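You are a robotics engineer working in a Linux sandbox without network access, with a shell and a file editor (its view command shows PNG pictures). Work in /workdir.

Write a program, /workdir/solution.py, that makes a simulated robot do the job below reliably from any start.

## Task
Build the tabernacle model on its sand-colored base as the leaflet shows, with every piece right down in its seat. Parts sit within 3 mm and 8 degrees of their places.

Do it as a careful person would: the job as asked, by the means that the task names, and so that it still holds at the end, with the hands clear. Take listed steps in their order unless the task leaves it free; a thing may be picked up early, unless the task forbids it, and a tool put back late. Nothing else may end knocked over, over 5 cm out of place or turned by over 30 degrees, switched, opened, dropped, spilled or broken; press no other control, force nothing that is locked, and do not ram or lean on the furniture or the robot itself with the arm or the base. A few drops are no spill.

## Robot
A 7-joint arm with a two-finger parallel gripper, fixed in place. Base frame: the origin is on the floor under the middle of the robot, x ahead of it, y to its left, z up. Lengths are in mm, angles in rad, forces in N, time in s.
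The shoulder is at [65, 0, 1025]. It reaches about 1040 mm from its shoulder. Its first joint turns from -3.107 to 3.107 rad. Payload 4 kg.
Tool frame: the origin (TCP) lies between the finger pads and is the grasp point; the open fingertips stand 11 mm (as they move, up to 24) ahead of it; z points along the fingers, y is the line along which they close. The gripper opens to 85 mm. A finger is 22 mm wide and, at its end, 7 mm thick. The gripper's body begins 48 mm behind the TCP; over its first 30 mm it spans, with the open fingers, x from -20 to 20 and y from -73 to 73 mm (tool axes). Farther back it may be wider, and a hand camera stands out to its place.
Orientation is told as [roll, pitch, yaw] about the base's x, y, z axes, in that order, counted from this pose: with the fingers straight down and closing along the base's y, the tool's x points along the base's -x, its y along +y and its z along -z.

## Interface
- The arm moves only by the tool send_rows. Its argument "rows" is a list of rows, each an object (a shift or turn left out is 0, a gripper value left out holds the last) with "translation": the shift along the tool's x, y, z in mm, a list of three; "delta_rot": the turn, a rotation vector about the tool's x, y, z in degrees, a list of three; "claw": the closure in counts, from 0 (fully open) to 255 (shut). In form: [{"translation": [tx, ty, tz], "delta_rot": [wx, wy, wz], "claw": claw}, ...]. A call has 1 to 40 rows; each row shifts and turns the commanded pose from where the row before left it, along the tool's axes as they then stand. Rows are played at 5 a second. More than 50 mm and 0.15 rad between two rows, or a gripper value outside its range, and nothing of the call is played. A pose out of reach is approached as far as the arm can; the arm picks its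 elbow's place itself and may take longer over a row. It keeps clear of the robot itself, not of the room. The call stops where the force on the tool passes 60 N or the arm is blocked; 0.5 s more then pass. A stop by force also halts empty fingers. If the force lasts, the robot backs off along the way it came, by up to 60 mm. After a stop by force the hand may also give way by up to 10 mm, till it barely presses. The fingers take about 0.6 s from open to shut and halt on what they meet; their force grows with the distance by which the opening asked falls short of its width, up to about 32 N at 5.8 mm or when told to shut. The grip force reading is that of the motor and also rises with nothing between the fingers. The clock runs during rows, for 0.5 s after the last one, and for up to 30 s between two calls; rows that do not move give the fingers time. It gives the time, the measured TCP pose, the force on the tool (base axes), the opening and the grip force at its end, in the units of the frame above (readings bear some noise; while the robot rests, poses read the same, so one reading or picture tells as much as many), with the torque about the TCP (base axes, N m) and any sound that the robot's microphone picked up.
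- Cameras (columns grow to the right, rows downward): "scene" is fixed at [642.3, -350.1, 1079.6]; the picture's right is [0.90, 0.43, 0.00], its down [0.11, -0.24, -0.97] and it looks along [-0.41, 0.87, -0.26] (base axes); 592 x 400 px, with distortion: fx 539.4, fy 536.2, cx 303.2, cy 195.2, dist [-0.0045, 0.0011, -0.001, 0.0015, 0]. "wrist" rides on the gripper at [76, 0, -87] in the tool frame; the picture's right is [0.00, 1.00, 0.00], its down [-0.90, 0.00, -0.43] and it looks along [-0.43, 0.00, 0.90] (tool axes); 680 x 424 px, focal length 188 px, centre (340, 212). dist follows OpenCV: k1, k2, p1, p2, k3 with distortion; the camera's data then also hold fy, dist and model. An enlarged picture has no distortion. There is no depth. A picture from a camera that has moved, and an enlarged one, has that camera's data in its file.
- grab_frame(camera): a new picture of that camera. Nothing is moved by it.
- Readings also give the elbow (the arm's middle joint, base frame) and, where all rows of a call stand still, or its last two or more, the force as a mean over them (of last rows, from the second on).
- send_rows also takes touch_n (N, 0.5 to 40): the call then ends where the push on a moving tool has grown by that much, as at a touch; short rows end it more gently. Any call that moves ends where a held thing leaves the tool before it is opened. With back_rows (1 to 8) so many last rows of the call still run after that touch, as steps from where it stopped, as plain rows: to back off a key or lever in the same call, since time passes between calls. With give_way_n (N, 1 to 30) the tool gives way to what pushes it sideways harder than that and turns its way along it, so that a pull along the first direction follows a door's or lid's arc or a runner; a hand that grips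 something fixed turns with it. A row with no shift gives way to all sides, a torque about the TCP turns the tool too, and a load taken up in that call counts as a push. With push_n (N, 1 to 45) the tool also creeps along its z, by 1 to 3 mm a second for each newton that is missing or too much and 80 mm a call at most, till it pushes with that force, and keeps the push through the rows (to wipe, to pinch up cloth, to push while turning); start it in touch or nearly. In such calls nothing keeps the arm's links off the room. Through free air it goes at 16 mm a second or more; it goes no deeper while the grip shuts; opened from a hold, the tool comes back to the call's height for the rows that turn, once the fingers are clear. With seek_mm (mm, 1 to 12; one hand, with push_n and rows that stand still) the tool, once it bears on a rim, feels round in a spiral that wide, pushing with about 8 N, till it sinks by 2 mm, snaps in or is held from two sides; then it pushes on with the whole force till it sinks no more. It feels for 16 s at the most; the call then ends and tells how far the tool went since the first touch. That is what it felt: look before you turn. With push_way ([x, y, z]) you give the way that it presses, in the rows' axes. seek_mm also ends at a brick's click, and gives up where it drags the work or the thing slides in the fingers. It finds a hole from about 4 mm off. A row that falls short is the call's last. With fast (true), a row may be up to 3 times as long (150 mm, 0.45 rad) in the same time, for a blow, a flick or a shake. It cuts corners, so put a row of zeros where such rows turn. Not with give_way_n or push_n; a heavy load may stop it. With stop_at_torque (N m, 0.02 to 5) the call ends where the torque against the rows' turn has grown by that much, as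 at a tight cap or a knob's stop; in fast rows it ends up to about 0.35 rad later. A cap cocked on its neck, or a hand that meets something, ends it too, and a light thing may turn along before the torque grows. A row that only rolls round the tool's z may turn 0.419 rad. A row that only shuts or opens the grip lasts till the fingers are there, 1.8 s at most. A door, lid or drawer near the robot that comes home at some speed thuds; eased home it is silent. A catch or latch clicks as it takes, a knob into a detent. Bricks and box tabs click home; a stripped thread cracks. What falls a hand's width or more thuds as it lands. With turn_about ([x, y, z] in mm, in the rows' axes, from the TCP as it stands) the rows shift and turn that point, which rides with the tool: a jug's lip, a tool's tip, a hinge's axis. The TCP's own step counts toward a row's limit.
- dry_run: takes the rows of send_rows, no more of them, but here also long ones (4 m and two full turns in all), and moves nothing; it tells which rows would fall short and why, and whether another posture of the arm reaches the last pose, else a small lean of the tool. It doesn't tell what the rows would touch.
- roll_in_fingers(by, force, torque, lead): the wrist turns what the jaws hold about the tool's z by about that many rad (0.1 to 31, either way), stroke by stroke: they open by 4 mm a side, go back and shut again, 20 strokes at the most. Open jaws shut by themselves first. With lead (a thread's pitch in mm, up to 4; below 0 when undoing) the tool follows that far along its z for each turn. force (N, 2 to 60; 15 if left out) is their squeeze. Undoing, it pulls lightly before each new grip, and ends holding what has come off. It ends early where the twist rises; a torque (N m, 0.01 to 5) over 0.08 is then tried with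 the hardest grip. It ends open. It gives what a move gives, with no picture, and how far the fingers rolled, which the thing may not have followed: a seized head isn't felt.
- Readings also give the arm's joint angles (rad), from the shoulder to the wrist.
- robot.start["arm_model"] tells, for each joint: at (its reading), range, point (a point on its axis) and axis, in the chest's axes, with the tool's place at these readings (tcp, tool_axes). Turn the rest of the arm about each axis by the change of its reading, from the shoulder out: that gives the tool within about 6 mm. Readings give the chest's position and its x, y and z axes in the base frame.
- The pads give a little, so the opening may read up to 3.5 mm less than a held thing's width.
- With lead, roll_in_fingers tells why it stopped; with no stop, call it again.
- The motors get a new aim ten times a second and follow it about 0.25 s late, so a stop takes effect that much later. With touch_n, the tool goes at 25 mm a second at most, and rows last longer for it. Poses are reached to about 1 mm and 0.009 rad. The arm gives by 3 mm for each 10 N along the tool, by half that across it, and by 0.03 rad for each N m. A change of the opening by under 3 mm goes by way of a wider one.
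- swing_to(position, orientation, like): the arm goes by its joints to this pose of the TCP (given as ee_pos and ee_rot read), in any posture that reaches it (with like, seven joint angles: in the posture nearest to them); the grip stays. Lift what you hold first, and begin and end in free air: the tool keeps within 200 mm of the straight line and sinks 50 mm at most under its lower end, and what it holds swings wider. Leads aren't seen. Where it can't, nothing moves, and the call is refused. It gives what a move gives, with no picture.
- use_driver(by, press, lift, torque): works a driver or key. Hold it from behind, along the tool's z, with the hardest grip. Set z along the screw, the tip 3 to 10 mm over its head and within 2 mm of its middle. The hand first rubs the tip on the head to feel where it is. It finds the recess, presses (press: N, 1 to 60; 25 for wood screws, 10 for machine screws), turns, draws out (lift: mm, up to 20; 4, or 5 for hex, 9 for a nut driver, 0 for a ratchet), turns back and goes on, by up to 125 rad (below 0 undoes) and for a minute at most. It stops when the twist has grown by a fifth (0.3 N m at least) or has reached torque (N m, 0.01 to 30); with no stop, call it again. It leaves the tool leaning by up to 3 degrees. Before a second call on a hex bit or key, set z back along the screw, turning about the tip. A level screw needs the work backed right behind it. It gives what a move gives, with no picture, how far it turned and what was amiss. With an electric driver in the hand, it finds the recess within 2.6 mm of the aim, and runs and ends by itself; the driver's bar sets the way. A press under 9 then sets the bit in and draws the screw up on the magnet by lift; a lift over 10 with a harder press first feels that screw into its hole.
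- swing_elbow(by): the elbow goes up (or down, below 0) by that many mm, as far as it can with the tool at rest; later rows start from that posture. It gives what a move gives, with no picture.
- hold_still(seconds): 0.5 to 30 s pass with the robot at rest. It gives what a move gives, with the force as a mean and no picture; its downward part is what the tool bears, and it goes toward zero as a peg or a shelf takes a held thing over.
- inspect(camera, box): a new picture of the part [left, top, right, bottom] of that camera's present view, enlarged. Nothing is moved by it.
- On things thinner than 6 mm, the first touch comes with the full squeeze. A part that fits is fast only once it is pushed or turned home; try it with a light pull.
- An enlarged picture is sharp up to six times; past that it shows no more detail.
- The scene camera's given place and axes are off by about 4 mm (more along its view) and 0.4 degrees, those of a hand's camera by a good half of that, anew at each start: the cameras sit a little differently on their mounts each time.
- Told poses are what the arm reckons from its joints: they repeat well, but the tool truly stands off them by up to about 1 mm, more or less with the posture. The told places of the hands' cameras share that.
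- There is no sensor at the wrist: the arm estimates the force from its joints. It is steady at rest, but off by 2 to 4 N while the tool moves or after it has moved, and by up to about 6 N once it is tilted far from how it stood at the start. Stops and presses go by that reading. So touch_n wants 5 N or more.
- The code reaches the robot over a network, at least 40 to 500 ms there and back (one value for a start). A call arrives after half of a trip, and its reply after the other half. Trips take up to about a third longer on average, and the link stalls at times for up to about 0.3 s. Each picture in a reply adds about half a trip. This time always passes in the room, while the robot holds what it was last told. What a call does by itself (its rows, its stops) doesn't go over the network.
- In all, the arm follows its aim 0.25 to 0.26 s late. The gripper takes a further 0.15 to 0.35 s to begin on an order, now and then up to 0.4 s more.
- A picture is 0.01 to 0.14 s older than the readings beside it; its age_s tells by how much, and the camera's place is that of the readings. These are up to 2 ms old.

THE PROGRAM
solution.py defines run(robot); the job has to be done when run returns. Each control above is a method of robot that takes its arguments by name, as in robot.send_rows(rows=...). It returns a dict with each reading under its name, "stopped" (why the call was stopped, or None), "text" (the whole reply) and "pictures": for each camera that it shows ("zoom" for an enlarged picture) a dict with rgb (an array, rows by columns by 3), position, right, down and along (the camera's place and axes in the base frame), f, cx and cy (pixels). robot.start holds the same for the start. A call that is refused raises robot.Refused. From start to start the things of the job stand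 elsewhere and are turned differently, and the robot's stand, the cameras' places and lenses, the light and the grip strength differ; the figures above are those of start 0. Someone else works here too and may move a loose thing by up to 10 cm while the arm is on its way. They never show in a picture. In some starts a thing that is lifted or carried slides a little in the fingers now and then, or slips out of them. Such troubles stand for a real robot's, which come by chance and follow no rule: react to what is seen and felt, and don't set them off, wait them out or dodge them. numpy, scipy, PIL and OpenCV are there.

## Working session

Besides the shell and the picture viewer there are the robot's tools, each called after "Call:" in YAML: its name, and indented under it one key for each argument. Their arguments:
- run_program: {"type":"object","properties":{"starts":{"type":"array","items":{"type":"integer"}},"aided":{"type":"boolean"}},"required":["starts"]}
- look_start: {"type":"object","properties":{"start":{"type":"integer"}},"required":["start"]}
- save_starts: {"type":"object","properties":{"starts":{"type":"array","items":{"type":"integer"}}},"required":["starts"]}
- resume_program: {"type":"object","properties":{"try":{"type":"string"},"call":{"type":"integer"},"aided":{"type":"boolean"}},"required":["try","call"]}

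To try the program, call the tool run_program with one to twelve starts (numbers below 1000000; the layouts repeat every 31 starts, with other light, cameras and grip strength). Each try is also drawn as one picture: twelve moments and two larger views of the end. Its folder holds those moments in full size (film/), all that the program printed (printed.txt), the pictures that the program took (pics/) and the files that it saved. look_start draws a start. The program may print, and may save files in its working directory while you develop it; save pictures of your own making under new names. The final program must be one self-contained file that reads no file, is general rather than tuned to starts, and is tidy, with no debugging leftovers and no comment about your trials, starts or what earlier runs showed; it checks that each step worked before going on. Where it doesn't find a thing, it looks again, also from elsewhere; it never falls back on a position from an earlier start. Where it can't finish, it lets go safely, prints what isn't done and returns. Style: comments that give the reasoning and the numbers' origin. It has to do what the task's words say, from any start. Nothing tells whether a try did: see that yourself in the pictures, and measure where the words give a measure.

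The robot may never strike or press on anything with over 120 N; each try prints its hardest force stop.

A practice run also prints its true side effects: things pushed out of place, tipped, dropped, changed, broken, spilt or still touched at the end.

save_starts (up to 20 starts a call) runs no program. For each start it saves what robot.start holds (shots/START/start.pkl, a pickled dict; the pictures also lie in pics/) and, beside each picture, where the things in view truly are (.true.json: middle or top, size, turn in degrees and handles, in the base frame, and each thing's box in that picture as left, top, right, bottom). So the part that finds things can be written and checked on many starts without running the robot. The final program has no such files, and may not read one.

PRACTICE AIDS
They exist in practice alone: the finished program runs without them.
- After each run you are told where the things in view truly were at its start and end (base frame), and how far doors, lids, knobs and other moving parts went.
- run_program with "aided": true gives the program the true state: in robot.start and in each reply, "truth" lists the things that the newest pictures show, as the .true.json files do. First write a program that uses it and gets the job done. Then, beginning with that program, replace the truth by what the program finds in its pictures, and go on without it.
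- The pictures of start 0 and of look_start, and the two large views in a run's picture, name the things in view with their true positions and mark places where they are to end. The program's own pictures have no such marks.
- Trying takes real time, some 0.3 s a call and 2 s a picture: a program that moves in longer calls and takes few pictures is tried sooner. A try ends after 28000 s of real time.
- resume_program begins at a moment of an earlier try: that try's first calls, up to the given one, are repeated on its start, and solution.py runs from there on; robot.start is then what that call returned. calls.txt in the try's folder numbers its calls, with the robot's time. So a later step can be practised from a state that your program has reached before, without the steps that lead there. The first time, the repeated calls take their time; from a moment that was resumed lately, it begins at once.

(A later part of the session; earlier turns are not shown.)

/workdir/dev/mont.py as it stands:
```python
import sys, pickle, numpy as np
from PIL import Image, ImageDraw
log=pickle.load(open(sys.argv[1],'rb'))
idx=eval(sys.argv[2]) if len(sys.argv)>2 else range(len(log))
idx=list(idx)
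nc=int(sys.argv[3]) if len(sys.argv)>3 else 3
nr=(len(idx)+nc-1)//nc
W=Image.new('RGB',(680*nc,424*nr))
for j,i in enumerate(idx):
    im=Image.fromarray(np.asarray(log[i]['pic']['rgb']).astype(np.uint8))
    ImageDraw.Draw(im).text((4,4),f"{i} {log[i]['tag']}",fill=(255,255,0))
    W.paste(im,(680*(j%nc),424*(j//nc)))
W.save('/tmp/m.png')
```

```bash
cd /workdir; cut -c1-175 runs/006_start2/printed.txt | grep -v zoom | head -150
```

```text
go [137 408 930] -> [136.8, 407.9, 929.9] [0.002, -0.003, 1.08] None [] F [0.3, 1.3, 1.3] w 50.4 rt 1.4 q [1.089, 0.41, -0.401, 1.782, 0.188, 0.984, 2.658]
go [137.  408.  785.9] -> [137.5, 407.8, 785.6] [0.0, -0.002, 1.082] None [] F [-2.1, 1.3, 1.7] w 50.4 rt 1.4 q [1.178, 0.663, -0.29, 1.946, 0.33, 0.578, 2.534]
go [137.  408.  785.9] -> [137.5, 407.9, 785.9] [0.0, -0.002, 1.082] None [] F [-1.5, 0.7, 2.5] w 33.9 rt 3.1 q [1.178, 0.663, -0.291, 1.946, 0.33, 0.578, 2.534]
chest W 33.9 41.1
go [137.  408.  810.9] -> [136.9, 408.1, 811.4] [0.0, -0.002, 1.082] None [] F [-1.4, 1.5, 0.4] w 33.9 rt 1.6 q [1.155, 0.613, -0.325, 1.929, 0.311, 0.646, 2.55]
go [137 408 930] -> [136.6, 407.9, 929.5] [0.0, -0.002, 1.082] None [] F [-0.2, -1.1, 1.2] w 33.9 rt 2.0 q [1.091, 0.412, -0.401, 1.78, 0.188, 0.984, 2.656]
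go [-122.2  486.6 1156. ] -> [-122.2, 486.9, 1155.5] [-0.002, 0.261, -0.051] None [] F [-0.4, 0.3, 0.6] w 33.9 rt 4.1 q [1.623, 0.471, -0.304, 0.946, -0.108, 1.648, 1.189]
go [-122.2  486.6 1156. ] -> [-121.8, 487.1, 1155.2] [-0.262, 0.0, -1.623] None [] F [0.5, -0.5, 0.5] w 33.9 rt 4.8 q [1.663, 0.463, -0.218, 0.951, -0.15, 1.649, -0.356]
go [-107.1  485.8 1146.3] -> [-106.6, 485.6, 1146.4] [-0.697, 0.576, -1.049] None [] F [-0.6, 1.0, 0.8] w 33.9 rt 3.3 q [1.107, 0.466, -0.508, 1.347, -0.665, 1.379, 0.874]
go [137 408 930] -> [137.3, 408.8, 929.2] [0.005, 0.002, 1.084] None [] F [-1.1, 0.3, -1.0] w 33.9 rt 5.5 q [0.89, 0.476, -0.695, 1.77, 0.346, 1.021, 2.512]
go [137.  408.  810.9] -> [137.3, 408.4, 810.4] [0.005, 0.002, 1.084] None [] F [0.3, 0.0, 1.1] w 33.9 rt 3.0 q [1.004, 0.665, -0.548, 1.918, 0.513, 0.7, 2.368]
go [137.  408.  785.9] -> [137.4, 409.1, 788.6] [0.003, 0.002, 1.086] None [] F [-0.9, -1.9, 7.6] w 33.9 rt 2.1 q [1.028, 0.707, -0.515, 1.932, 0.553, 0.648, 2.337]
go [137.  408.  785.9] -> [137.4, 408.9, 788.7] [0.003, 0.003, 1.086] None [] F [0.3, -0.2, 0.3] w 50.4 rt 1.8 q [1.025, 0.707, -0.517, 1.932, 0.552, 0.648, 2.337]
go [137 408 930] -> [136.9, 408.8, 929.4] [0.003, 0.002, 1.086] None [] F [1.4, -0.4, 1.4] w 50.4 rt 1.6 q [0.895, 0.475, -0.689, 1.77, 0.342, 1.023, 2.515]
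go [ 90 381 930] -> [90.3, 381.3, 929.3] [0.0, -0.002, 1.15] None [] F [-1.0, -0.5, 1.0] w 30.5 rt 1.1 q [0.939, 0.41, -0.74, 1.876, 0.332, 0.977, 2.466]
go [ 90.  381.  789.1] -> [89.8, 381.2, 788.1] [0.0, -0.002, 1.15] None [] F [-0.7, -1.0, -0.5] w 30.5 rt 1.4 q [1.124, 0.661, -0.517, 2.047, 0.59, 0.578, 2.238]
go [ 90.  381.  789.1] -> [89.8, 381.3, 788.3] [0.002, -0.002, 1.15] None [] F [-0.6, -0.2, -0.5] w 16.0 rt 2.0 q [1.124, 0.661, -0.517, 2.047, 0.59, 0.578, 2.238]
incense W 16.0 40.3
go [ 90.  381.  814.1] -> [90.1, 382.2, 813.4] [0.002, -0.004, 1.15] None [] F [0.0, 0.5, 0.5] w 16.0 rt 1.4 q [1.082, 0.614, -0.574, 2.026, 0.543, 0.651, 2.278]
go [ 90 381 930] -> [90.2, 381.8, 928.9] [0.002, -0.002, 1.15] None [] F [-1.1, 0.7, 1.7] w 16.0 rt 2.3 q [0.939, 0.414, -0.744, 1.876, 0.335, 0.977, 2.463]
go [-122.2  486.6 1156. ] -> [-121.9, 486.8, 1155.1] [0.003, 0.262, -0.051] None [] F [0.3, -0.3, 3.0] w 16.0 rt 3.1 q [1.494, 0.504, -0.578, 0.948, 0.035, 1.635, 1.1]
go [-122.2  486.6 1156. ] -> [-121.7, 486.7, 1154.8] [-0.262, 0.0, -1.621] None [] F [-1.1, 1.3, 0.8] w 16.0 rt 3.9 q [1.651, 0.463, -0.243, 0.956, -0.14, 1.644, -0.36]
go [-107.1  485.8 1146.3] -> [-106.6, 486.0, 1145.3] [-0.704, 0.579, -1.054] None [] F [-1.9, 2.4, -0.6] w 16.0 rt 3.5 q [1.087, 0.473, -0.538, 1.354, -0.658, 1.367, 0.873]
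go [ 90 381 930] -> [90.1, 381.6, 929.2] [0.004, -0.002, 1.152] None [] F [-0.5, -0.2, 0.1] w 16.0 rt 3.9 q [0.939, 0.412, -0.742, 1.876, 0.33, 0.977, 2.468]
go [ 90.  381.  814.1] -> [89.9, 382.1, 812.4] [0.004, -0.002, 1.152] None [] F [-0.5, 0.5, 1.3] w 16.0 rt 2.7 q [1.086, 0.614, -0.565, 2.026, 0.536, 0.646, 2.288]
go [ 90.  381.  789.1] -> [89.8, 382.5, 788.1] [0.004, -0.002, 1.152] None [] F [-0.8, 1.6, 2.6] w 16.0 rt 1.7 q [1.122, 0.663, -0.518, 2.044, 0.588, 0.579, 2.243]
go [ 90.  381.  789.1] -> [90.0, 382.7, 787.2] [0.004, -0.002, 1.152] None [] F [1.1, -1.0, 1.5] w 30.0 rt 1.6 q [1.122, 0.665, -0.517, 2.044, 0.59, 0.576, 2.241]
go [ 90 381 930] -> [89.6, 381.6, 928.4] [0.004, -0.002, 1.152] None [] F [-0.2, 1.1, 0.1] w 30.0 rt 1.4 q [0.941, 0.414, -0.74, 1.878, 0.332, 0.974, 2.468]
go [228 264 930] -> [228.0, 264.7, 928.0] [0.002, 0.002, -0.12] None [] F [0.3, -0.2, 1.4] w 24.1 rt 1.4 q [0.618, 0.202, -0.443, 2.082, 0.11, 0.878, 1.895]
go [228.  264.  785.1] -> [227.7, 265.3, 783.2] [0.0, 0.002, -0.12] None [] F [-0.5, -0.4, 0.4] w 24.1 rt 1.7 q [0.82, 0.541, -0.239, 2.274, 0.351, 0.36, 1.663]
go [228.  264.  785.1] -> [227.7, 265.4, 783.3] [0.0, 0.002, -0.12] None [] F [0.0, -0.2, 0.0] w 8.1 rt 1.7 q [0.82, 0.541, -0.239, 2.274, 0.351, 0.36, 1.663]
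cover W 8.1 40.9
go [228.  264.  810.1] -> [227.9, 265.3, 807.7] [0.0, 0.002, -0.12] None [] F [0.1, 1.3, 0.8] w 8.1 rt 1.9 q [0.771, 0.476, -0.298, 2.255, 0.312, 0.449, 1.696]
go [228 264 930] -> [227.9, 265.5, 927.8] [0.002, 0.002, -0.12] None [] F [0.4, 0.8, -0.6] w 8.1 rt 1.7 q [0.6, 0.206, -0.468, 2.082, 0.119, 0.878, 1.885]
go [-122.2  486.6 1156. ] -> [-122.1, 486.9, 1154.7] [-0.002, 0.264, -0.054] None [] F [0.2, 1.3, 2.7] w 8.1 rt 4.3 q [1.454, 0.524, -0.674, 0.942, 0.089, 1.641, 1.063]
go [-122.2  486.6 1156. ] -> [-121.7, 487.0, 1154.7] [-0.263, 0.005, -1.619] None [] F [0.5, 1.2, 0.0] w 8.1 rt 3.5 q [1.592, 0.471, -0.358, 0.958, -0.082, 1.634, -0.393]
go [-107.1  485.8 1146.3] -> [-106.1, 486.4, 1145.5] [-0.698, 0.576, -1.054] None [] F [-0.8, -0.2, -0.3] w 8.1 rt 3.0 q [1.038, 0.49, -0.63, 1.347, -0.606, 1.344, 0.833]
go [228 264 930] -> [228.1, 265.1, 927.8] [-0.004, 0.002, -0.122] None [] F [-0.3, -0.6, 0.7] w 8.1 rt 3.1 q [0.548, 0.218, -0.532, 2.077, 0.141, 0.885, 1.859]
go [228.  264.  810.1] -> [227.9, 264.9, 807.5] [-0.004, 0.004, -0.122] None [] F [-1.1, 2.1, 0.3] w 8.1 rt 2.5 q [0.737, 0.485, -0.347, 2.25, 0.361, 0.461, 1.646]
go [228.  264.  785.1] -> [228.2, 265.8, 783.2] [-0.002, 0.002, -0.122] None [] F [-0.8, 0.3, 2.2] w 8.1 rt 1.8 q [0.784, 0.55, -0.288, 2.269, 0.414, 0.374, 1.599]
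go [228.  264.  785.1] -> [228.2, 266.0, 782.1] [-0.002, 0.002, -0.122] None [] F [-0.1, -0.5, 0.7] w 24.1 rt 1.2 q [0.787, 0.552, -0.284, 2.271, 0.415, 0.368, 1.597]
go [228 264 930] -> [228.3, 265.6, 927.8] [-0.002, 0.002, -0.122] None [] F [-0.9, -0.2, 0.9] w 24.1 rt 1.7 q [0.534, 0.22, -0.548, 2.077, 0.145, 0.885, 1.855]
go [242.  315.8 930. ] -> [241.9, 317.0, 927.7] [-0.005, 0.003, -0.646] None [] F [-2.3, 0.8, 2.1] w 31.9 rt 0.9 q [0.73, 0.314, -0.4, 1.932, 0.145, 0.929, 1.297]
go [242.  315.8 787.1] -> [241.4, 317.4, 784.5] [0.002, 0.002, -0.646] None [] F [0.6, -0.4, 0.6] w 31.9 rt 1.1 q [0.848, 0.599, -0.271, 2.112, 0.337, 0.468, 1.117]
go [242.  315.8 787.1] -> [241.5, 317.5, 784.7] [0.002, 0.002, -0.646] None [] F [0.1, -0.4, 1.5] w 16.0 rt 1.9 q [0.848, 0.599, -0.272, 2.112, 0.337, 0.469, 1.119]
table W 16.0 41.0
go [242.  315.8 812.1] -> [241.6, 317.3, 809.7] [0.002, 0.002, -0.648] None [] F [-1.1, -1.3, 0.4] w 16.0 rt 1.3 q [0.815, 0.543, -0.312, 2.093, 0.307, 0.548, 1.143]
go [242.  315.8 930. ] -> [241.9, 317.0, 927.6] [0.002, 0.002, -0.645] None [] F [0.3, 0.5, -0.4] w 16.0 rt 1.4 q [0.721, 0.311, -0.412, 1.937, 0.154, 0.92, 1.288]
go [-122.2  486.6 1156. ] -> [-122.2, 486.6, 1154.5] [0.0, 0.262, -0.054] None [] F [0.6, -0.7, 0.4] w 16.0 rt 3.0 q [1.442, 0.529, -0.705, 0.946, 0.108, 1.639, 1.051]
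go [-122.2  486.6 1156. ] -> [-122.1, 486.8, 1154.1] [-0.265, 0.002, -1.616] None [] F [0.2, 0.1, -0.1] w 16.0 rt 3.2 q [1.58, 0.478, -0.384, 0.955, -0.07, 1.637, -0.4]
go [-107.1  485.8 1146.3] -> [-106.6, 486.2, 1144.8] [-0.703, 0.577, -1.051] None [] F [0.7, 2.2, -0.7] w 16.0 rt 2.4 q [1.007, 0.51, -0.688, 1.344, -0.576, 1.333, 0.815]
go [242.  315.8 930. ] -> [242.5, 317.2, 927.7] [0.0, 0.0, -0.647] None [] F [0.1, 0.6, 0.3] w 16.0 rt 2.4 q [0.689, 0.319, -0.456, 1.932, 0.175, 0.927, 1.265]
go [242.  315.8 812.1] -> [242.0, 317.7, 809.1] [0.0, 0.0, -0.647] None [] F [-1.2, -0.9, -0.1] w 16.0 rt 1.7 q [0.812, 0.546, -0.321, 2.087, 0.318, 0.552, 1.133]
go [242.  315.8 787.1] -> [242.1, 317.3, 784.7] [0.0, 0.0, -0.647] None [] F [0.5, 0.9, 2.1] w 16.0 rt 1.9 q [0.84, 0.602, -0.284, 2.107, 0.353, 0.476, 1.103]
go [242.  315.8 787.1] -> [242.0, 317.5, 784.4] [0.0, 0.0, -0.647] None [] F [1.3, 1.4, 0.8] w 31.6 rt 1.9 q [0.84, 0.604, -0.283, 2.108, 0.354, 0.475, 1.101]
go [242.  315.8 930. ] -> [242.4, 317.7, 927.2] [0.0, 0.0, -0.647] None [] F [-0.5, 0.5, 1.0] w 31.6 rt 0.9 q [0.686, 0.321, -0.459, 1.934, 0.176, 0.925, 1.264]
go [270.3 358.4 930. ] -> [270.4, 359.9, 927.0] [0.0, 0.003, 0.003] None [] F [-1.1, -1.2, 0.7] w 31.6 rt 1.1 q [0.632, 0.452, -0.571, 1.772, 0.281, 1.0, 1.836]
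go [270.3 358.4 787.1] -> [269.9, 360.3, 784.2] [0.0, 0.003, 0.003] None [] F [0.0, -1.3, 2.6] w 31.6 rt 1.2 q [0.744, 0.698, -0.429, 1.934, 0.478, 0.614, 1.663]
go [270.3 358.4 787.1] -> [270.0, 360.4, 784.4] [0.0, 0.003, 0.003] None [] F [-0.4, -1.4, 1.0] w 16.8 rt 2.2 q [0.744, 0.698, -0.429, 1.932, 0.478, 0.614, 1.663]
stand W 16.8 40.9
go [270.3 358.4 812.1] -> [269.9, 360.4, 809.7] [0.0, 0.003, 0.003] None [] F [1.0, 0.9, 0.2] w 16.8 rt 1.3 q [0.716, 0.649, -0.469, 1.916, 0.445, 0.681, 1.689]
go [270.3 358.4 930. ] -> [269.9, 360.0, 926.9] [0.0, 0.003, 0.003] None [] F [0.5, 0.1, 0.0] w 16.8 rt 1.6 q [0.627, 0.454, -0.579, 1.773, 0.286, 1.002, 1.829]
go [-122.2  486.6 1156. ] -> [-121.6, 486.5, 1154.0] [0.0, 0.26, -0.047] None [] F [0.0, 1.7, 1.9] w 16.8 rt 3.5 q [1.428, 0.536, -0.74, 0.946, 0.129, 1.641, 1.045]
go [-122.2  486.6 1156. ] -> [-121.6, 486.8, 1153.9] [-0.267, 0.002, -1.618] None [] F [-1.2, 0.5, 0.8] w 16.8 rt 3.6 q [1.564, 0.48, -0.414, 0.958, -0.058, 1.632, -0.408]
go [-107.1  485.8 1146.3] -> [-106.4, 485.7, 1144.2] [-0.7, 0.576, -1.049] None [] F [-0.6, 1.0, 0.2] w 16.8 rt 3.4 q [0.995, 0.513, -0.712, 1.347, -0.56, 1.325, 0.806]
go [270.3 358.4 930. ] -> [270.7, 361.1, 926.4] [-0.002, 0.009, 0.005] None [] F [0.6, 0.1, 0.7] w 16.8 rt 3.9 q [0.613, 0.464, -0.6, 1.765, 0.295, 1.009, 1.824]
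go [270.3 358.4 812.1] -> [269.4, 361.0, 807.9] [0.002, 0.003, 0.005] None [] F [-1.2, 1.3, 2.4] w 16.8 rt 2.7 q [0.717, 0.653, -0.468, 1.918, 0.449, 0.675, 1.688]
go [270.3 358.4 787.1] -> [269.7, 360.8, 784.1] [0.002, 0.003, 0.005] None [] F [-1.2, -1.7, 4.1] w 16.8 rt 2.1 q [0.74, 0.7, -0.436, 1.934, 0.483, 0.614, 1.658]
go [270.3 358.4 787.1] -> [269.6, 361.1, 783.1] [0.002, 0.003, 0.005] None [] F [-1.4, -0.5, -0.1] w 31.6 rt 1.4 q [0.742, 0.7, -0.435, 1.934, 0.485, 0.611, 1.658]
go [270.3 358.4 930. ] -> [269.8, 361.0, 926.3] [0.002, 0.003, 0.005] None [] F [0.4, -0.7, 2.0] w 31.6 rt 1.5 q [0.606, 0.464, -0.614, 1.772, 0.307, 1.004, 1.81]
go [399.8 214.9 930. ] -> [400.7, 217.9, 925.3] [-0.009, 0.0, -1.569] None [] F [-0.5, -0.8, 0.4] w 46.5 rt 1.9 q [0.424, 0.377, -0.185, 1.82, 0.077, 0.958, 0.934]
go [399.8 214.9 784.3] -> [399.9, 217.8, 779.2] [-0.009, 0.002, -1.567] None [] F [0.0, 0.1, 0.4] w 46.8 rt 1.2 q [0.482, 0.646, -0.113, 1.984, 0.127, 0.524, 0.89]
go [399.8 214.9 784.3] -> [400.0, 217.8, 779.2] [-0.009, 0.002, -1.567] None [] F [-1.0, 0.9, 0.4] w 29.7 rt 1.3 q [0.482, 0.646, -0.115, 1.984, 0.127, 0.524, 0.89]
basin W 29.7 40.7
go [399.8 214.9 809.3] -> [399.8, 218.0, 803.8] [-0.007, 0.001, -1.569] None [] F [-0.6, -1.5, -0.2] w 29.7 rt 1.8 q [0.471, 0.592, -0.129, 1.97, 0.119, 0.593, 0.895]
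go [399.8 214.9 930. ] -> [400.5, 217.9, 925.0] [-0.003, 0.004, -1.567] None [] F [0.2, -0.6, -0.2] w 29.7 rt 1.6 q [0.428, 0.372, -0.18, 1.826, 0.075, 0.951, 0.934]
go [-122.2  486.6 1156. ] -> [-121.8, 486.6, 1153.3] [0.002, 0.265, -0.05] None [] F [0.4, 0.8, 0.6] w 29.7 rt 3.8 q [1.415, 0.538, -0.759, 0.955, 0.136, 1.632, 1.038]
go [-122.2  486.6 1156. ] -> [-121.7, 487.0, 1153.6] [-0.267, 0.005, -1.614] None [] F [-1.1, 0.2, 0.5] w 29.7 rt 3.2 q [1.557, 0.48, -0.428, 0.962, -0.051, 1.627, -0.408]
go [-107.1  485.8 1146.3] -> [-106.0, 486.7, 1143.7] [-0.705, 0.579, -1.051] None [] F [0.1, 0.4, 1.1] w 29.7 rt 2.6 q [0.962, 0.534, -0.777, 1.346, -0.527, 1.309, 0.785]
go [399.8 214.9 930. ] -> [400.5, 218.0, 924.0] [-0.005, 0.004, -1.569] None [] F [-0.6, 0.3, 0.9] w 29.7 rt 3.5 q [0.38, 0.38, -0.244, 1.824, 0.105, 0.951, 0.904]
go [399.8 214.9 809.3] -> [399.2, 218.5, 803.1] [-0.005, 0.004, -1.569] None [] F [-1.1, -0.7, 2.1] w 29.7 rt 1.8 q [0.426, 0.599, -0.195, 1.972, 0.187, 0.592, 0.829]
go [399.8 214.9 784.3] -> [399.5, 218.8, 778.9] [-0.005, 0.004, -1.569] None [] F [-0.3, 1.3, 1.9] w 29.7 rt 1.9 q [0.438, 0.651, -0.178, 1.986, 0.204, 0.524, 0.815]
go [399.8 214.9 784.3] -> [399.5, 218.3, 778.2] [-0.005, 0.004, -1.569] None [] F [1.9, 0.3, 1.7] w 45.9 rt 2.0 q [0.44, 0.653, -0.178, 1.988, 0.204, 0.522, 0.813]
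go [399.8 214.9 930. ] -> [399.9, 218.0, 924.1] [-0.005, 0.004, -1.569] None [] F [-0.5, 0.3, 1.4] w 45.9 rt 1.1 q [0.361, 0.382, -0.271, 1.826, 0.115, 0.951, 0.89]
go [356 133 930] -> [357.2, 135.5, 924.0] [-0.01, -0.002, -2.456] None [] F [-0.5, 0.7, 0.9] w 54.0 rt 1.3 q [0.349, 0.213, -0.08, 2.059, 0.01, 0.873, 0.253]
go [356.  133.  785.4] -> [355.0, 136.5, 779.2] [-0.01, -0.002, -2.454] None [] F [-1.1, -0.6, -0.6] w 54.0 rt 1.5 q [0.398, 0.548, -0.03, 2.244, 0.019, 0.353, 0.246]
go [356.  133.  785.4] -> [355.1, 136.6, 779.5] [-0.01, -0.002, -2.454] None [] F [-0.9, -0.9, -0.1] w 38.1 rt 1.4 q [0.396, 0.548, -0.031, 2.244, 0.019, 0.354, 0.246]
bronze W 38.1 40.5
go [356.  133.  810.4] -> [355.8, 136.3, 804.4] [-0.01, 0.0, -2.454] None [] F [-1.6, -0.5, 1.7] w 38.1 rt 1.8 q [0.391, 0.478, -0.037, 2.225, 0.017, 0.442, 0.248]
go [356 133 930] -> [356.3, 135.7, 924.0] [-0.01, -0.002, -2.454] None [] F [-0.8, 0.2, 0.1] w 38.1 rt 1.5 q [0.368, 0.209, -0.056, 2.063, 0.003, 0.873, 0.262]
go [-122.2  486.6 1156. ] -> [-121.8, 486.9, 1153.5] [0.003, 0.267, -0.047] None [] F [-0.3, -0.4, -0.9] w 38.1 rt 5.1 q [1.407, 0.543, -0.78, 0.953, 0.148, 1.634, 1.033]
go [-122.2  486.6 1156. ] -> [-122.1, 487.3, 1153.2] [-0.267, 0.0, -1.618] None [] F [-0.2, -0.8, -1.2] w 38.1 rt 3.1 q [1.55, 0.485, -0.445, 0.956, -0.042, 1.632, -0.419]
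go [-107.1  485.8 1146.3] -> [-106.9, 486.6, 1143.9] [-0.707, 0.58, -1.052] None [] F [-0.9, 0.7, 0.1] w 38.1 rt 2.9 q [0.951, 0.541, -0.799, 1.346, -0.513, 1.302, 0.775]
go [356 133 930] -> [356.9, 135.6, 924.4] [-0.009, -0.003, -2.454] None [] F [0.2, 2.3, 1.1] w 38.1 rt 3.2 q [0.241, 0.22, -0.211, 2.056, 0.049, 0.878, 0.209]
go [356.  133.  810.4] -> [355.6, 136.2, 805.1] [-0.005, -0.002, -2.454] None [] F [0.1, 0.5, -0.6] w 38.1 rt 1.8 q [0.309, 0.483, -0.15, 2.222, 0.148, 0.449, 0.112]
go [356.  133.  785.4] -> [356.4, 136.1, 779.6] [-0.007, -0.002, -2.454] None [] F [0.8, 0.6, -0.8] w 38.1 rt 1.8 q [0.33, 0.553, -0.122, 2.239, 0.168, 0.361, 0.096]
go [356.  133.  785.4] -> [356.5, 136.1, 779.6] [-0.005, -0.002, -2.454] None [] F [0.9, 0.3, -0.5] w 53.5 rt 1.9 q [0.33, 0.553, -0.122, 2.239, 0.168, 0.361, 0.096]
go [356 133 930] -> [356.0, 135.9, 924.6] [-0.005, -0.002, -2.454] None [] F [-0.9, 0.2, 0.6] w 53.5 rt 1.2 q [0.234, 0.218, -0.222, 2.058, 0.056, 0.876, 0.201]
go [398.3 525.3 930. ] -> [397.4, 528.3, 924.6] [0.004, 0.003, 0.654] None [] F [-1.2, 0.4, -0.6] w 19.6 rt 2.8 q [0.716, 0.988, -0.826, 0.89, 0.658, 1.477, 2.47]
go [398.3 525.3 810.1] -> [396.3, 528.7, 804.8] [0.004, 0.005, 0.654] None [] F [-0.8, -0.4, 0.5] w 19.6 rt 1.1 q [0.698, 1.108, -0.77, 1.054, 0.717, 1.227, 2.402]
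go [398.3 525.3 810.1] -> [396.3, 528.7, 804.9] [0.004, 0.005, 0.654] None [] F [0.0, -1.6, 0.4] w 4.8 rt 1.8 q [0.698, 1.108, -0.77, 1.054, 0.717, 1.227, 2.402]
lamp W 4.8 38.7
go [398.3 525.3 835.1] -> [396.6, 528.5, 829.5] [0.004, 0.003, 0.654] None [] F [-0.3, -0.2, 0.1] w 4.8 rt 1.9 q [0.698, 1.077, -0.78, 1.033, 0.7, 1.272, 2.416]
go [398.3 525.3 930. ] -> [397.1, 528.7, 924.6] [0.004, 0.003, 0.654] None [] F [0.5, 0.2, 0.6] w 4.8 rt 2.3 q [0.721, 0.984, -0.808, 0.892, 0.646, 1.471, 2.475]
go [-118.4  486.4 1170.5] -> [-117.9, 486.5, 1168.2] [0.001, 0.271, -0.049] None [] F [0.2, -0.1, 2.2] w 4.8 rt 5.3 q [1.389, 0.557, -0.841, 0.899, 0.183, 1.686, 1.012]
go [-118.4  486.4 1170.5] -> [-117.2, 486.7, 1168.0] [-0.27, 0.003, -1.616] None [] F [-1.5, 1.4, 0.4] w 4.8 rt 5.1 q [1.518, 0.492, -0.503, 0.909, -0.014, 1.674, -0.433]
go [ -95.6  485.2 1155.9] -> [-94.6, 485.3, 1154.0] [-0.704, 0.579, -1.047] None [] F [0.8, 2.9, -0.3] w 4.8 rt 3.3 q [0.904, 0.555, -0.862, 1.314, -0.471, 1.332, 0.744]
go [398.3 525.3 930. ] -> [397.3, 528.9, 923.2] [0.007, 0.004, 0.656] None [] F [-0.3, 1.7, 0.1] w 4.8 rt 3.9 q [0.726, 0.979, -0.78, 0.894, 0.62, 1.461, 2.489]
go [398.3 525.3 835.1] -> [395.8, 529.6, 828.5] [0.007, 0.004, 0.656] None [] F [-1.9, 0.7, 0.7] w 4.8 rt 2.0 q [0.702, 1.077, -0.771, 1.033, 0.691, 1.265, 2.421]
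go [398.3 525.3 810.1] -> [396.3, 529.5, 805.0] [0.007, 0.004, 0.656] None [] F [0.6, 0.1, 4.6] w 4.8 rt 2.9 q [0.702, 1.105, -0.757, 1.052, 0.703, 1.222, 2.412]
go [398.3 525.3 810.1] -> [396.4, 529.7, 804.0] [0.007, 0.004, 0.656] None [] F [0.3, -0.1, 1.1] w 19.9 rt 1.5 q [0.702, 1.107, -0.757, 1.054, 0.705, 1.22, 2.41]
go [398.3 525.3 930. ] -> [396.8, 529.1, 923.9] [0.007, 0.004, 0.656] None [] F [0.5, -0.7, 1.7] w 19.9 rt 1.2 q [0.721, 0.981, -0.798, 0.894, 0.634, 1.466, 2.482]
go [448 333 930] -> [412.2, 473.3, 922.6] [0.008, -0.003, 1.54] None [] F [-0.6, -0.4, 0.1] w 26.0 rt 2.1 q [0.499, 1.395, -1.93, 1.093, 1.566, 1.965, 3.056]
go [448.  333.  831.1] -> [410.8, 473.8, 824.0] [0.008, -0.003, 1.54] None [] F [-0.5, -0.8, 0.8] w 26.0 rt 1.8 q [0.435, 1.45, -1.682, 1.218, 1.487, 1.712, 3.014]
go [448.  333.  831.1] -> [410.8, 473.8, 824.0] [0.008, -0.003, 1.54] None [] F [0.2, -0.7, 1.6] w 0.0 rt 1.2 q [0.435, 1.45, -1.682, 1.218, 1.487, 1.712, 3.014]
pillar W 0.0 32.6
go [448.  333.  856.1] -> [411.0, 473.4, 849.3] [0.008, -0.003, 1.54] None [] F [-1.1, -0.4, 1.7] w 0.0 rt 1.0 q [0.44, 1.408, -1.691, 1.196, 1.454, 1.737, 3.026]
go [448 333 930] -> [411.8, 473.4, 922.5] [0.008, -0.003, 1.54] None [] F [0.4, -0.2, 0.8] w 0.0 rt 1.1 q [0.496, 1.386, -1.909, 1.091, 1.546, 1.951, 3.056]
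go [-118.4  486.4 1170.5] -> [411.8, 473.4, 922.5] [0.008, -0.003, 1.54] None [] F [0.4, -0.2, 2.1] w 0.0 rt 1.0 q [0.494, 1.386, -1.909, 1.091, 1.546, 1.951, 3.056]
go [-118.4  486.4 1170.5] -> [412.0, 473.0, 922.2] [0.003, 0.007, -0.026] None [] F [-0.3, -0.6, 0.4] w 0.0 rt 2.7 q [0.456, 1.196, -1.524, 1.093, 1.208, 1.696, 1.552]
go [ -95.6  485.2 1155.9] -> [412.5, 489.1, 918.1] [-0.297, 0.223, 0.401] None [] F [0.2, -0.5, 0.6] w 0.0 rt 1.8 q [0.962, 1.243, -0.497, 0.223, 0.586, 2.054, 2.543]
go [448 333 930] -> [413.4, 490.9, 917.9] [-0.298, 0.217, 0.396] None [] F [1.4, -0.6, -0.3] w 0.0 rt 1.1 q [0.984, 1.234, -0.257, 0.213, 0.37, 2.046, 2.569]
go [448.  333.  856.1] -> [408.1, 464.5, 849.2] [-0.298, 0.217, 0.396] None [] F [0.1, 0.0, -0.3] w 0.0 rt 1.1 q [0.913, 1.129, -0.284, 0.688, 0.356, 1.702, 2.47]
go [448.  333.  831.1] -> [406.5, 456.3, 825.8] [-0.298, 0.217, 0.396] None [] F [1.2, -1.9, 1.5] w 0.0 rt 1.4 q [0.897, 1.127, -0.286, 0.773, 0.36, 1.623, 2.452]
go [448.  333.  831.1] -> [406.0, 456.1, 825.8] [-0.298, 0.217, 0.396] None [] F [0.2, -0.9, -0.2] w 26.0 rt 1.1 q [0.897, 1.126, -0.286, 0.777, 0.36, 1.621, 2.452]
go [448 333 930] -> [413.5, 490.9, 918.4] [-0.298, 0.215, 0.396] None [] F [-0.2, 1.0, 2.1] w 26.0 rt 1.2 q [0.984, 1.236, -0.262, 0.211, 0.375, 2.047, 2.569]
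go [ -8 591 930] -> [499.2, 418.5, 936.8] [-0.201, 0.306, 0.77] None [] F [0.1, 0.0, 0.1] w 28.0 rt 1.2 q [0.787, 1.215, -0.634, 0.251, 0.763, 2.049, 3.06]
go [ -8.  591.  821.1] -> [490.9, 381.3, 835.3] [-0.201, 0.306, 0.77] None [] F [-0.2, -0.2, 0.8] w 28.0 rt 1.2 q [0.614, 1.155, -0.661, 0.812, 0.716, 1.674, 2.843]
go [ -8.  591.  821.1] -> [490.9, 381.3, 835.3] [-0.201, 0.306, 0.77] None [] F [-0.2, -0.2, 1.4] w 0.0 rt 1.3 q [0.614, 1.155, -0.661, 0.812, 0.716, 1.674, 2.843]
veil W 0.0 33.0
go [ -8.  591.  846.1] -> [492.9, 390.1, 858.7] [-0.201, 0.306, 0.77] None [] F [1.0, -1.4, 0.7] w 0.0 rt 1.7 q [0.641, 1.152, -0.66, 0.726, 0.71, 1.742, 2.875]
go [ -8 591 930] -> [499.1, 419.0, 936.7] [-0.201, 0.306, 0.77] None [] F [0.8, 0.1, 0.7] w 0.0 rt 1.1 q [0.791, 1.215, -0.607, 0.244, 0.742, 2.051, 3.065]
go [-118.4  486.4 1170.5] -> [499.1, 418.1, 939.0] [-0.201, 0.306, 0.77] None [] F [1.2, 0.1, -0.2] w 0.0 rt 0.9 q [0.789, 1.21, -0.609, 0.25, 0.74, 2.051, 3.065]
go [-118.4  486.4 1170.5] -> [499.6, 418.3, 938.3] [-0.311, -0.19, -0.737] None [] F [0.7, 0.5, 0.0] w 0.0 rt 3.0 q [0.798, 1.197, -0.468, 0.257, 0.613, 2.035, 1.513]
go [ -95.6  485.2 1155.9] -> [499.8, 417.9, 937.9] [-0.319, -0.178, -0.726] None [] F [0.4, 1.2, -0.4] w 0.0 rt 0.9 q [0.815, 1.203, -0.304, 0.225, 0.463, 2.046, 1.56]
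go [ -8 591 930] -> [713.1, 495.9, 803.0] [0.29, -0.794, -0.681] None [] F [-0.4, -0.2, 1.0] w 0.0 rt 2.6 q [0.916, 1.356, 0.024, 0.548, 0.876, 1.07, 1.292]
go [ -8.  591.  846.1] -> [771.8, 484.0, 764.1] [0.312, -0.799, -0.691] None [] F [-11.6, -3.5, 18.0] w 0.0 rt 1.9 q [0.84, 1.628, 0.023, 0.042, 0.794, 1.161, 1.525]
go [ -8.  591.  821.1] -> [773.3, 484.2, 764.0] [0.316, -0.801, -0.691] None [] F [-12.0, -1.0, 20.6] w 0.0 rt 1.4 q [0.838, 1.641, 0.058, 0.016, 0.756, 1.166, 1.538]
go [ -8.  591.  821.1] -> [773.2, 485.6, 767.2] [0.319, -0.801, -0.695] None [] F [0.6, 1.6, 4.8] w 28.0 rt 2.9 q [0.841, 1.609, 0.065, 0.075, 0.761, 1.143, 1.511]
go [ -8 591 930] -> [697.0, 497.5, 815.9] [0.291, -0.794, -0.679] None [] F [-0.4, -1.3, 1.7] w 28.0 rt 1.4 q [0.96, 1.299, 0.106, 0.641, 0.806, 1.037, 1.271]
go [ 53 649 930] -> [714.2, 532.6, 824.9] [0.297, -0.797, -0.674] None [] F [-0.8, 0.2, -0.2] w 24.1 rt 1.7 q [0.944, 1.545, 0.243, 0.03, 0.564, 1.302, 1.539]
go [ 53.  649.  831.1] -> [722.4, 528.6, 815.8] [0.3, -0.797, -0.674] None [] F [0.0, -1.4, 1.2] w 24.1 rt 1.1 q [0.93, 1.56, 0.253, 0.023, 0.553, 1.283, 1.541]
go [ 53.  649.  831.1] -> [722.3, 528.9, 816.3] [0.302, -0.797, -0.673] None [] F [0.0, -1.2, 1.6] w 0.0 rt 1.7 q [0.93, 1.56, 0.253, 0.021, 0.553, 1.285, 1.543]
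short W 0.0 32.7
go [ 53.  649.  856.1] -> [704.4, 533.2, 833.5] [0.302, -0.798, -0.676] None [] F [0.2, -0.8, -1.2] w 0.0 rt 1.3 q [0.984, 1.429, 0.271, 0.283, 0.564, 1.189, 1.461]
go [ 53 649 930] -> [651.1, 548.1, 882.1] [0.302, -0.798, -0.673] None [] F [-0.3, -1.8, 0.8] w 0.0 rt 1.4 q [1.082, 1.274, 0.279, 0.49, 0.581, 1.189, 1.395]
go [-118.4  486.4 1170.5] -> [375.2, 388.3, 991.4] [-0.393, -0.492, 0.248] None [] F [0.6, -1.0, 1.3] w 0.0 rt 2.7 q [1.274, 0.534, 0.04, 1.508, 0.625, 1.264, 1.806]
go [-118.4  486.4 1170.5] -> [375.3, 388.2, 991.9] [0.522, -0.344, -1.51] None [] F [-0.1, -1.5, 0.2] w 0.0 rt 3.2 q [1.501, 0.548, 0.401, 1.518, 0.447, 1.182, 0.387]
go [ -95.6  485.2 1155.9] -> [401.3, 391.5, 996.9] [-0.304, -0.174, -0.716] None [] F [-0.7, -1.8, -1.0] w 0.0 rt 2.2 q [0.965, 0.796, 0.075, 0.873, 0.101, 1.787, 1.501]
go [ 53 649 930] -> [650.5, 548.4, 882.3] [0.298, -0.798, -0.675] None [] F [0.4, -1.2, 1.9] w 0.0 rt 2.4 q [1.096, 1.283, 0.344, 0.478, 0.513, 1.192, 1.414]
```

```bash
cd /workdir; python3 dev/mont.py runs/006_start2/log.pkl "range(0,16)" 4; cp /tmp/m.png /tmp/m1.png; python3 dev/mont.py runs/006_start2/log.pkl "range(16,32)" 4
```

```text
(no output)
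```

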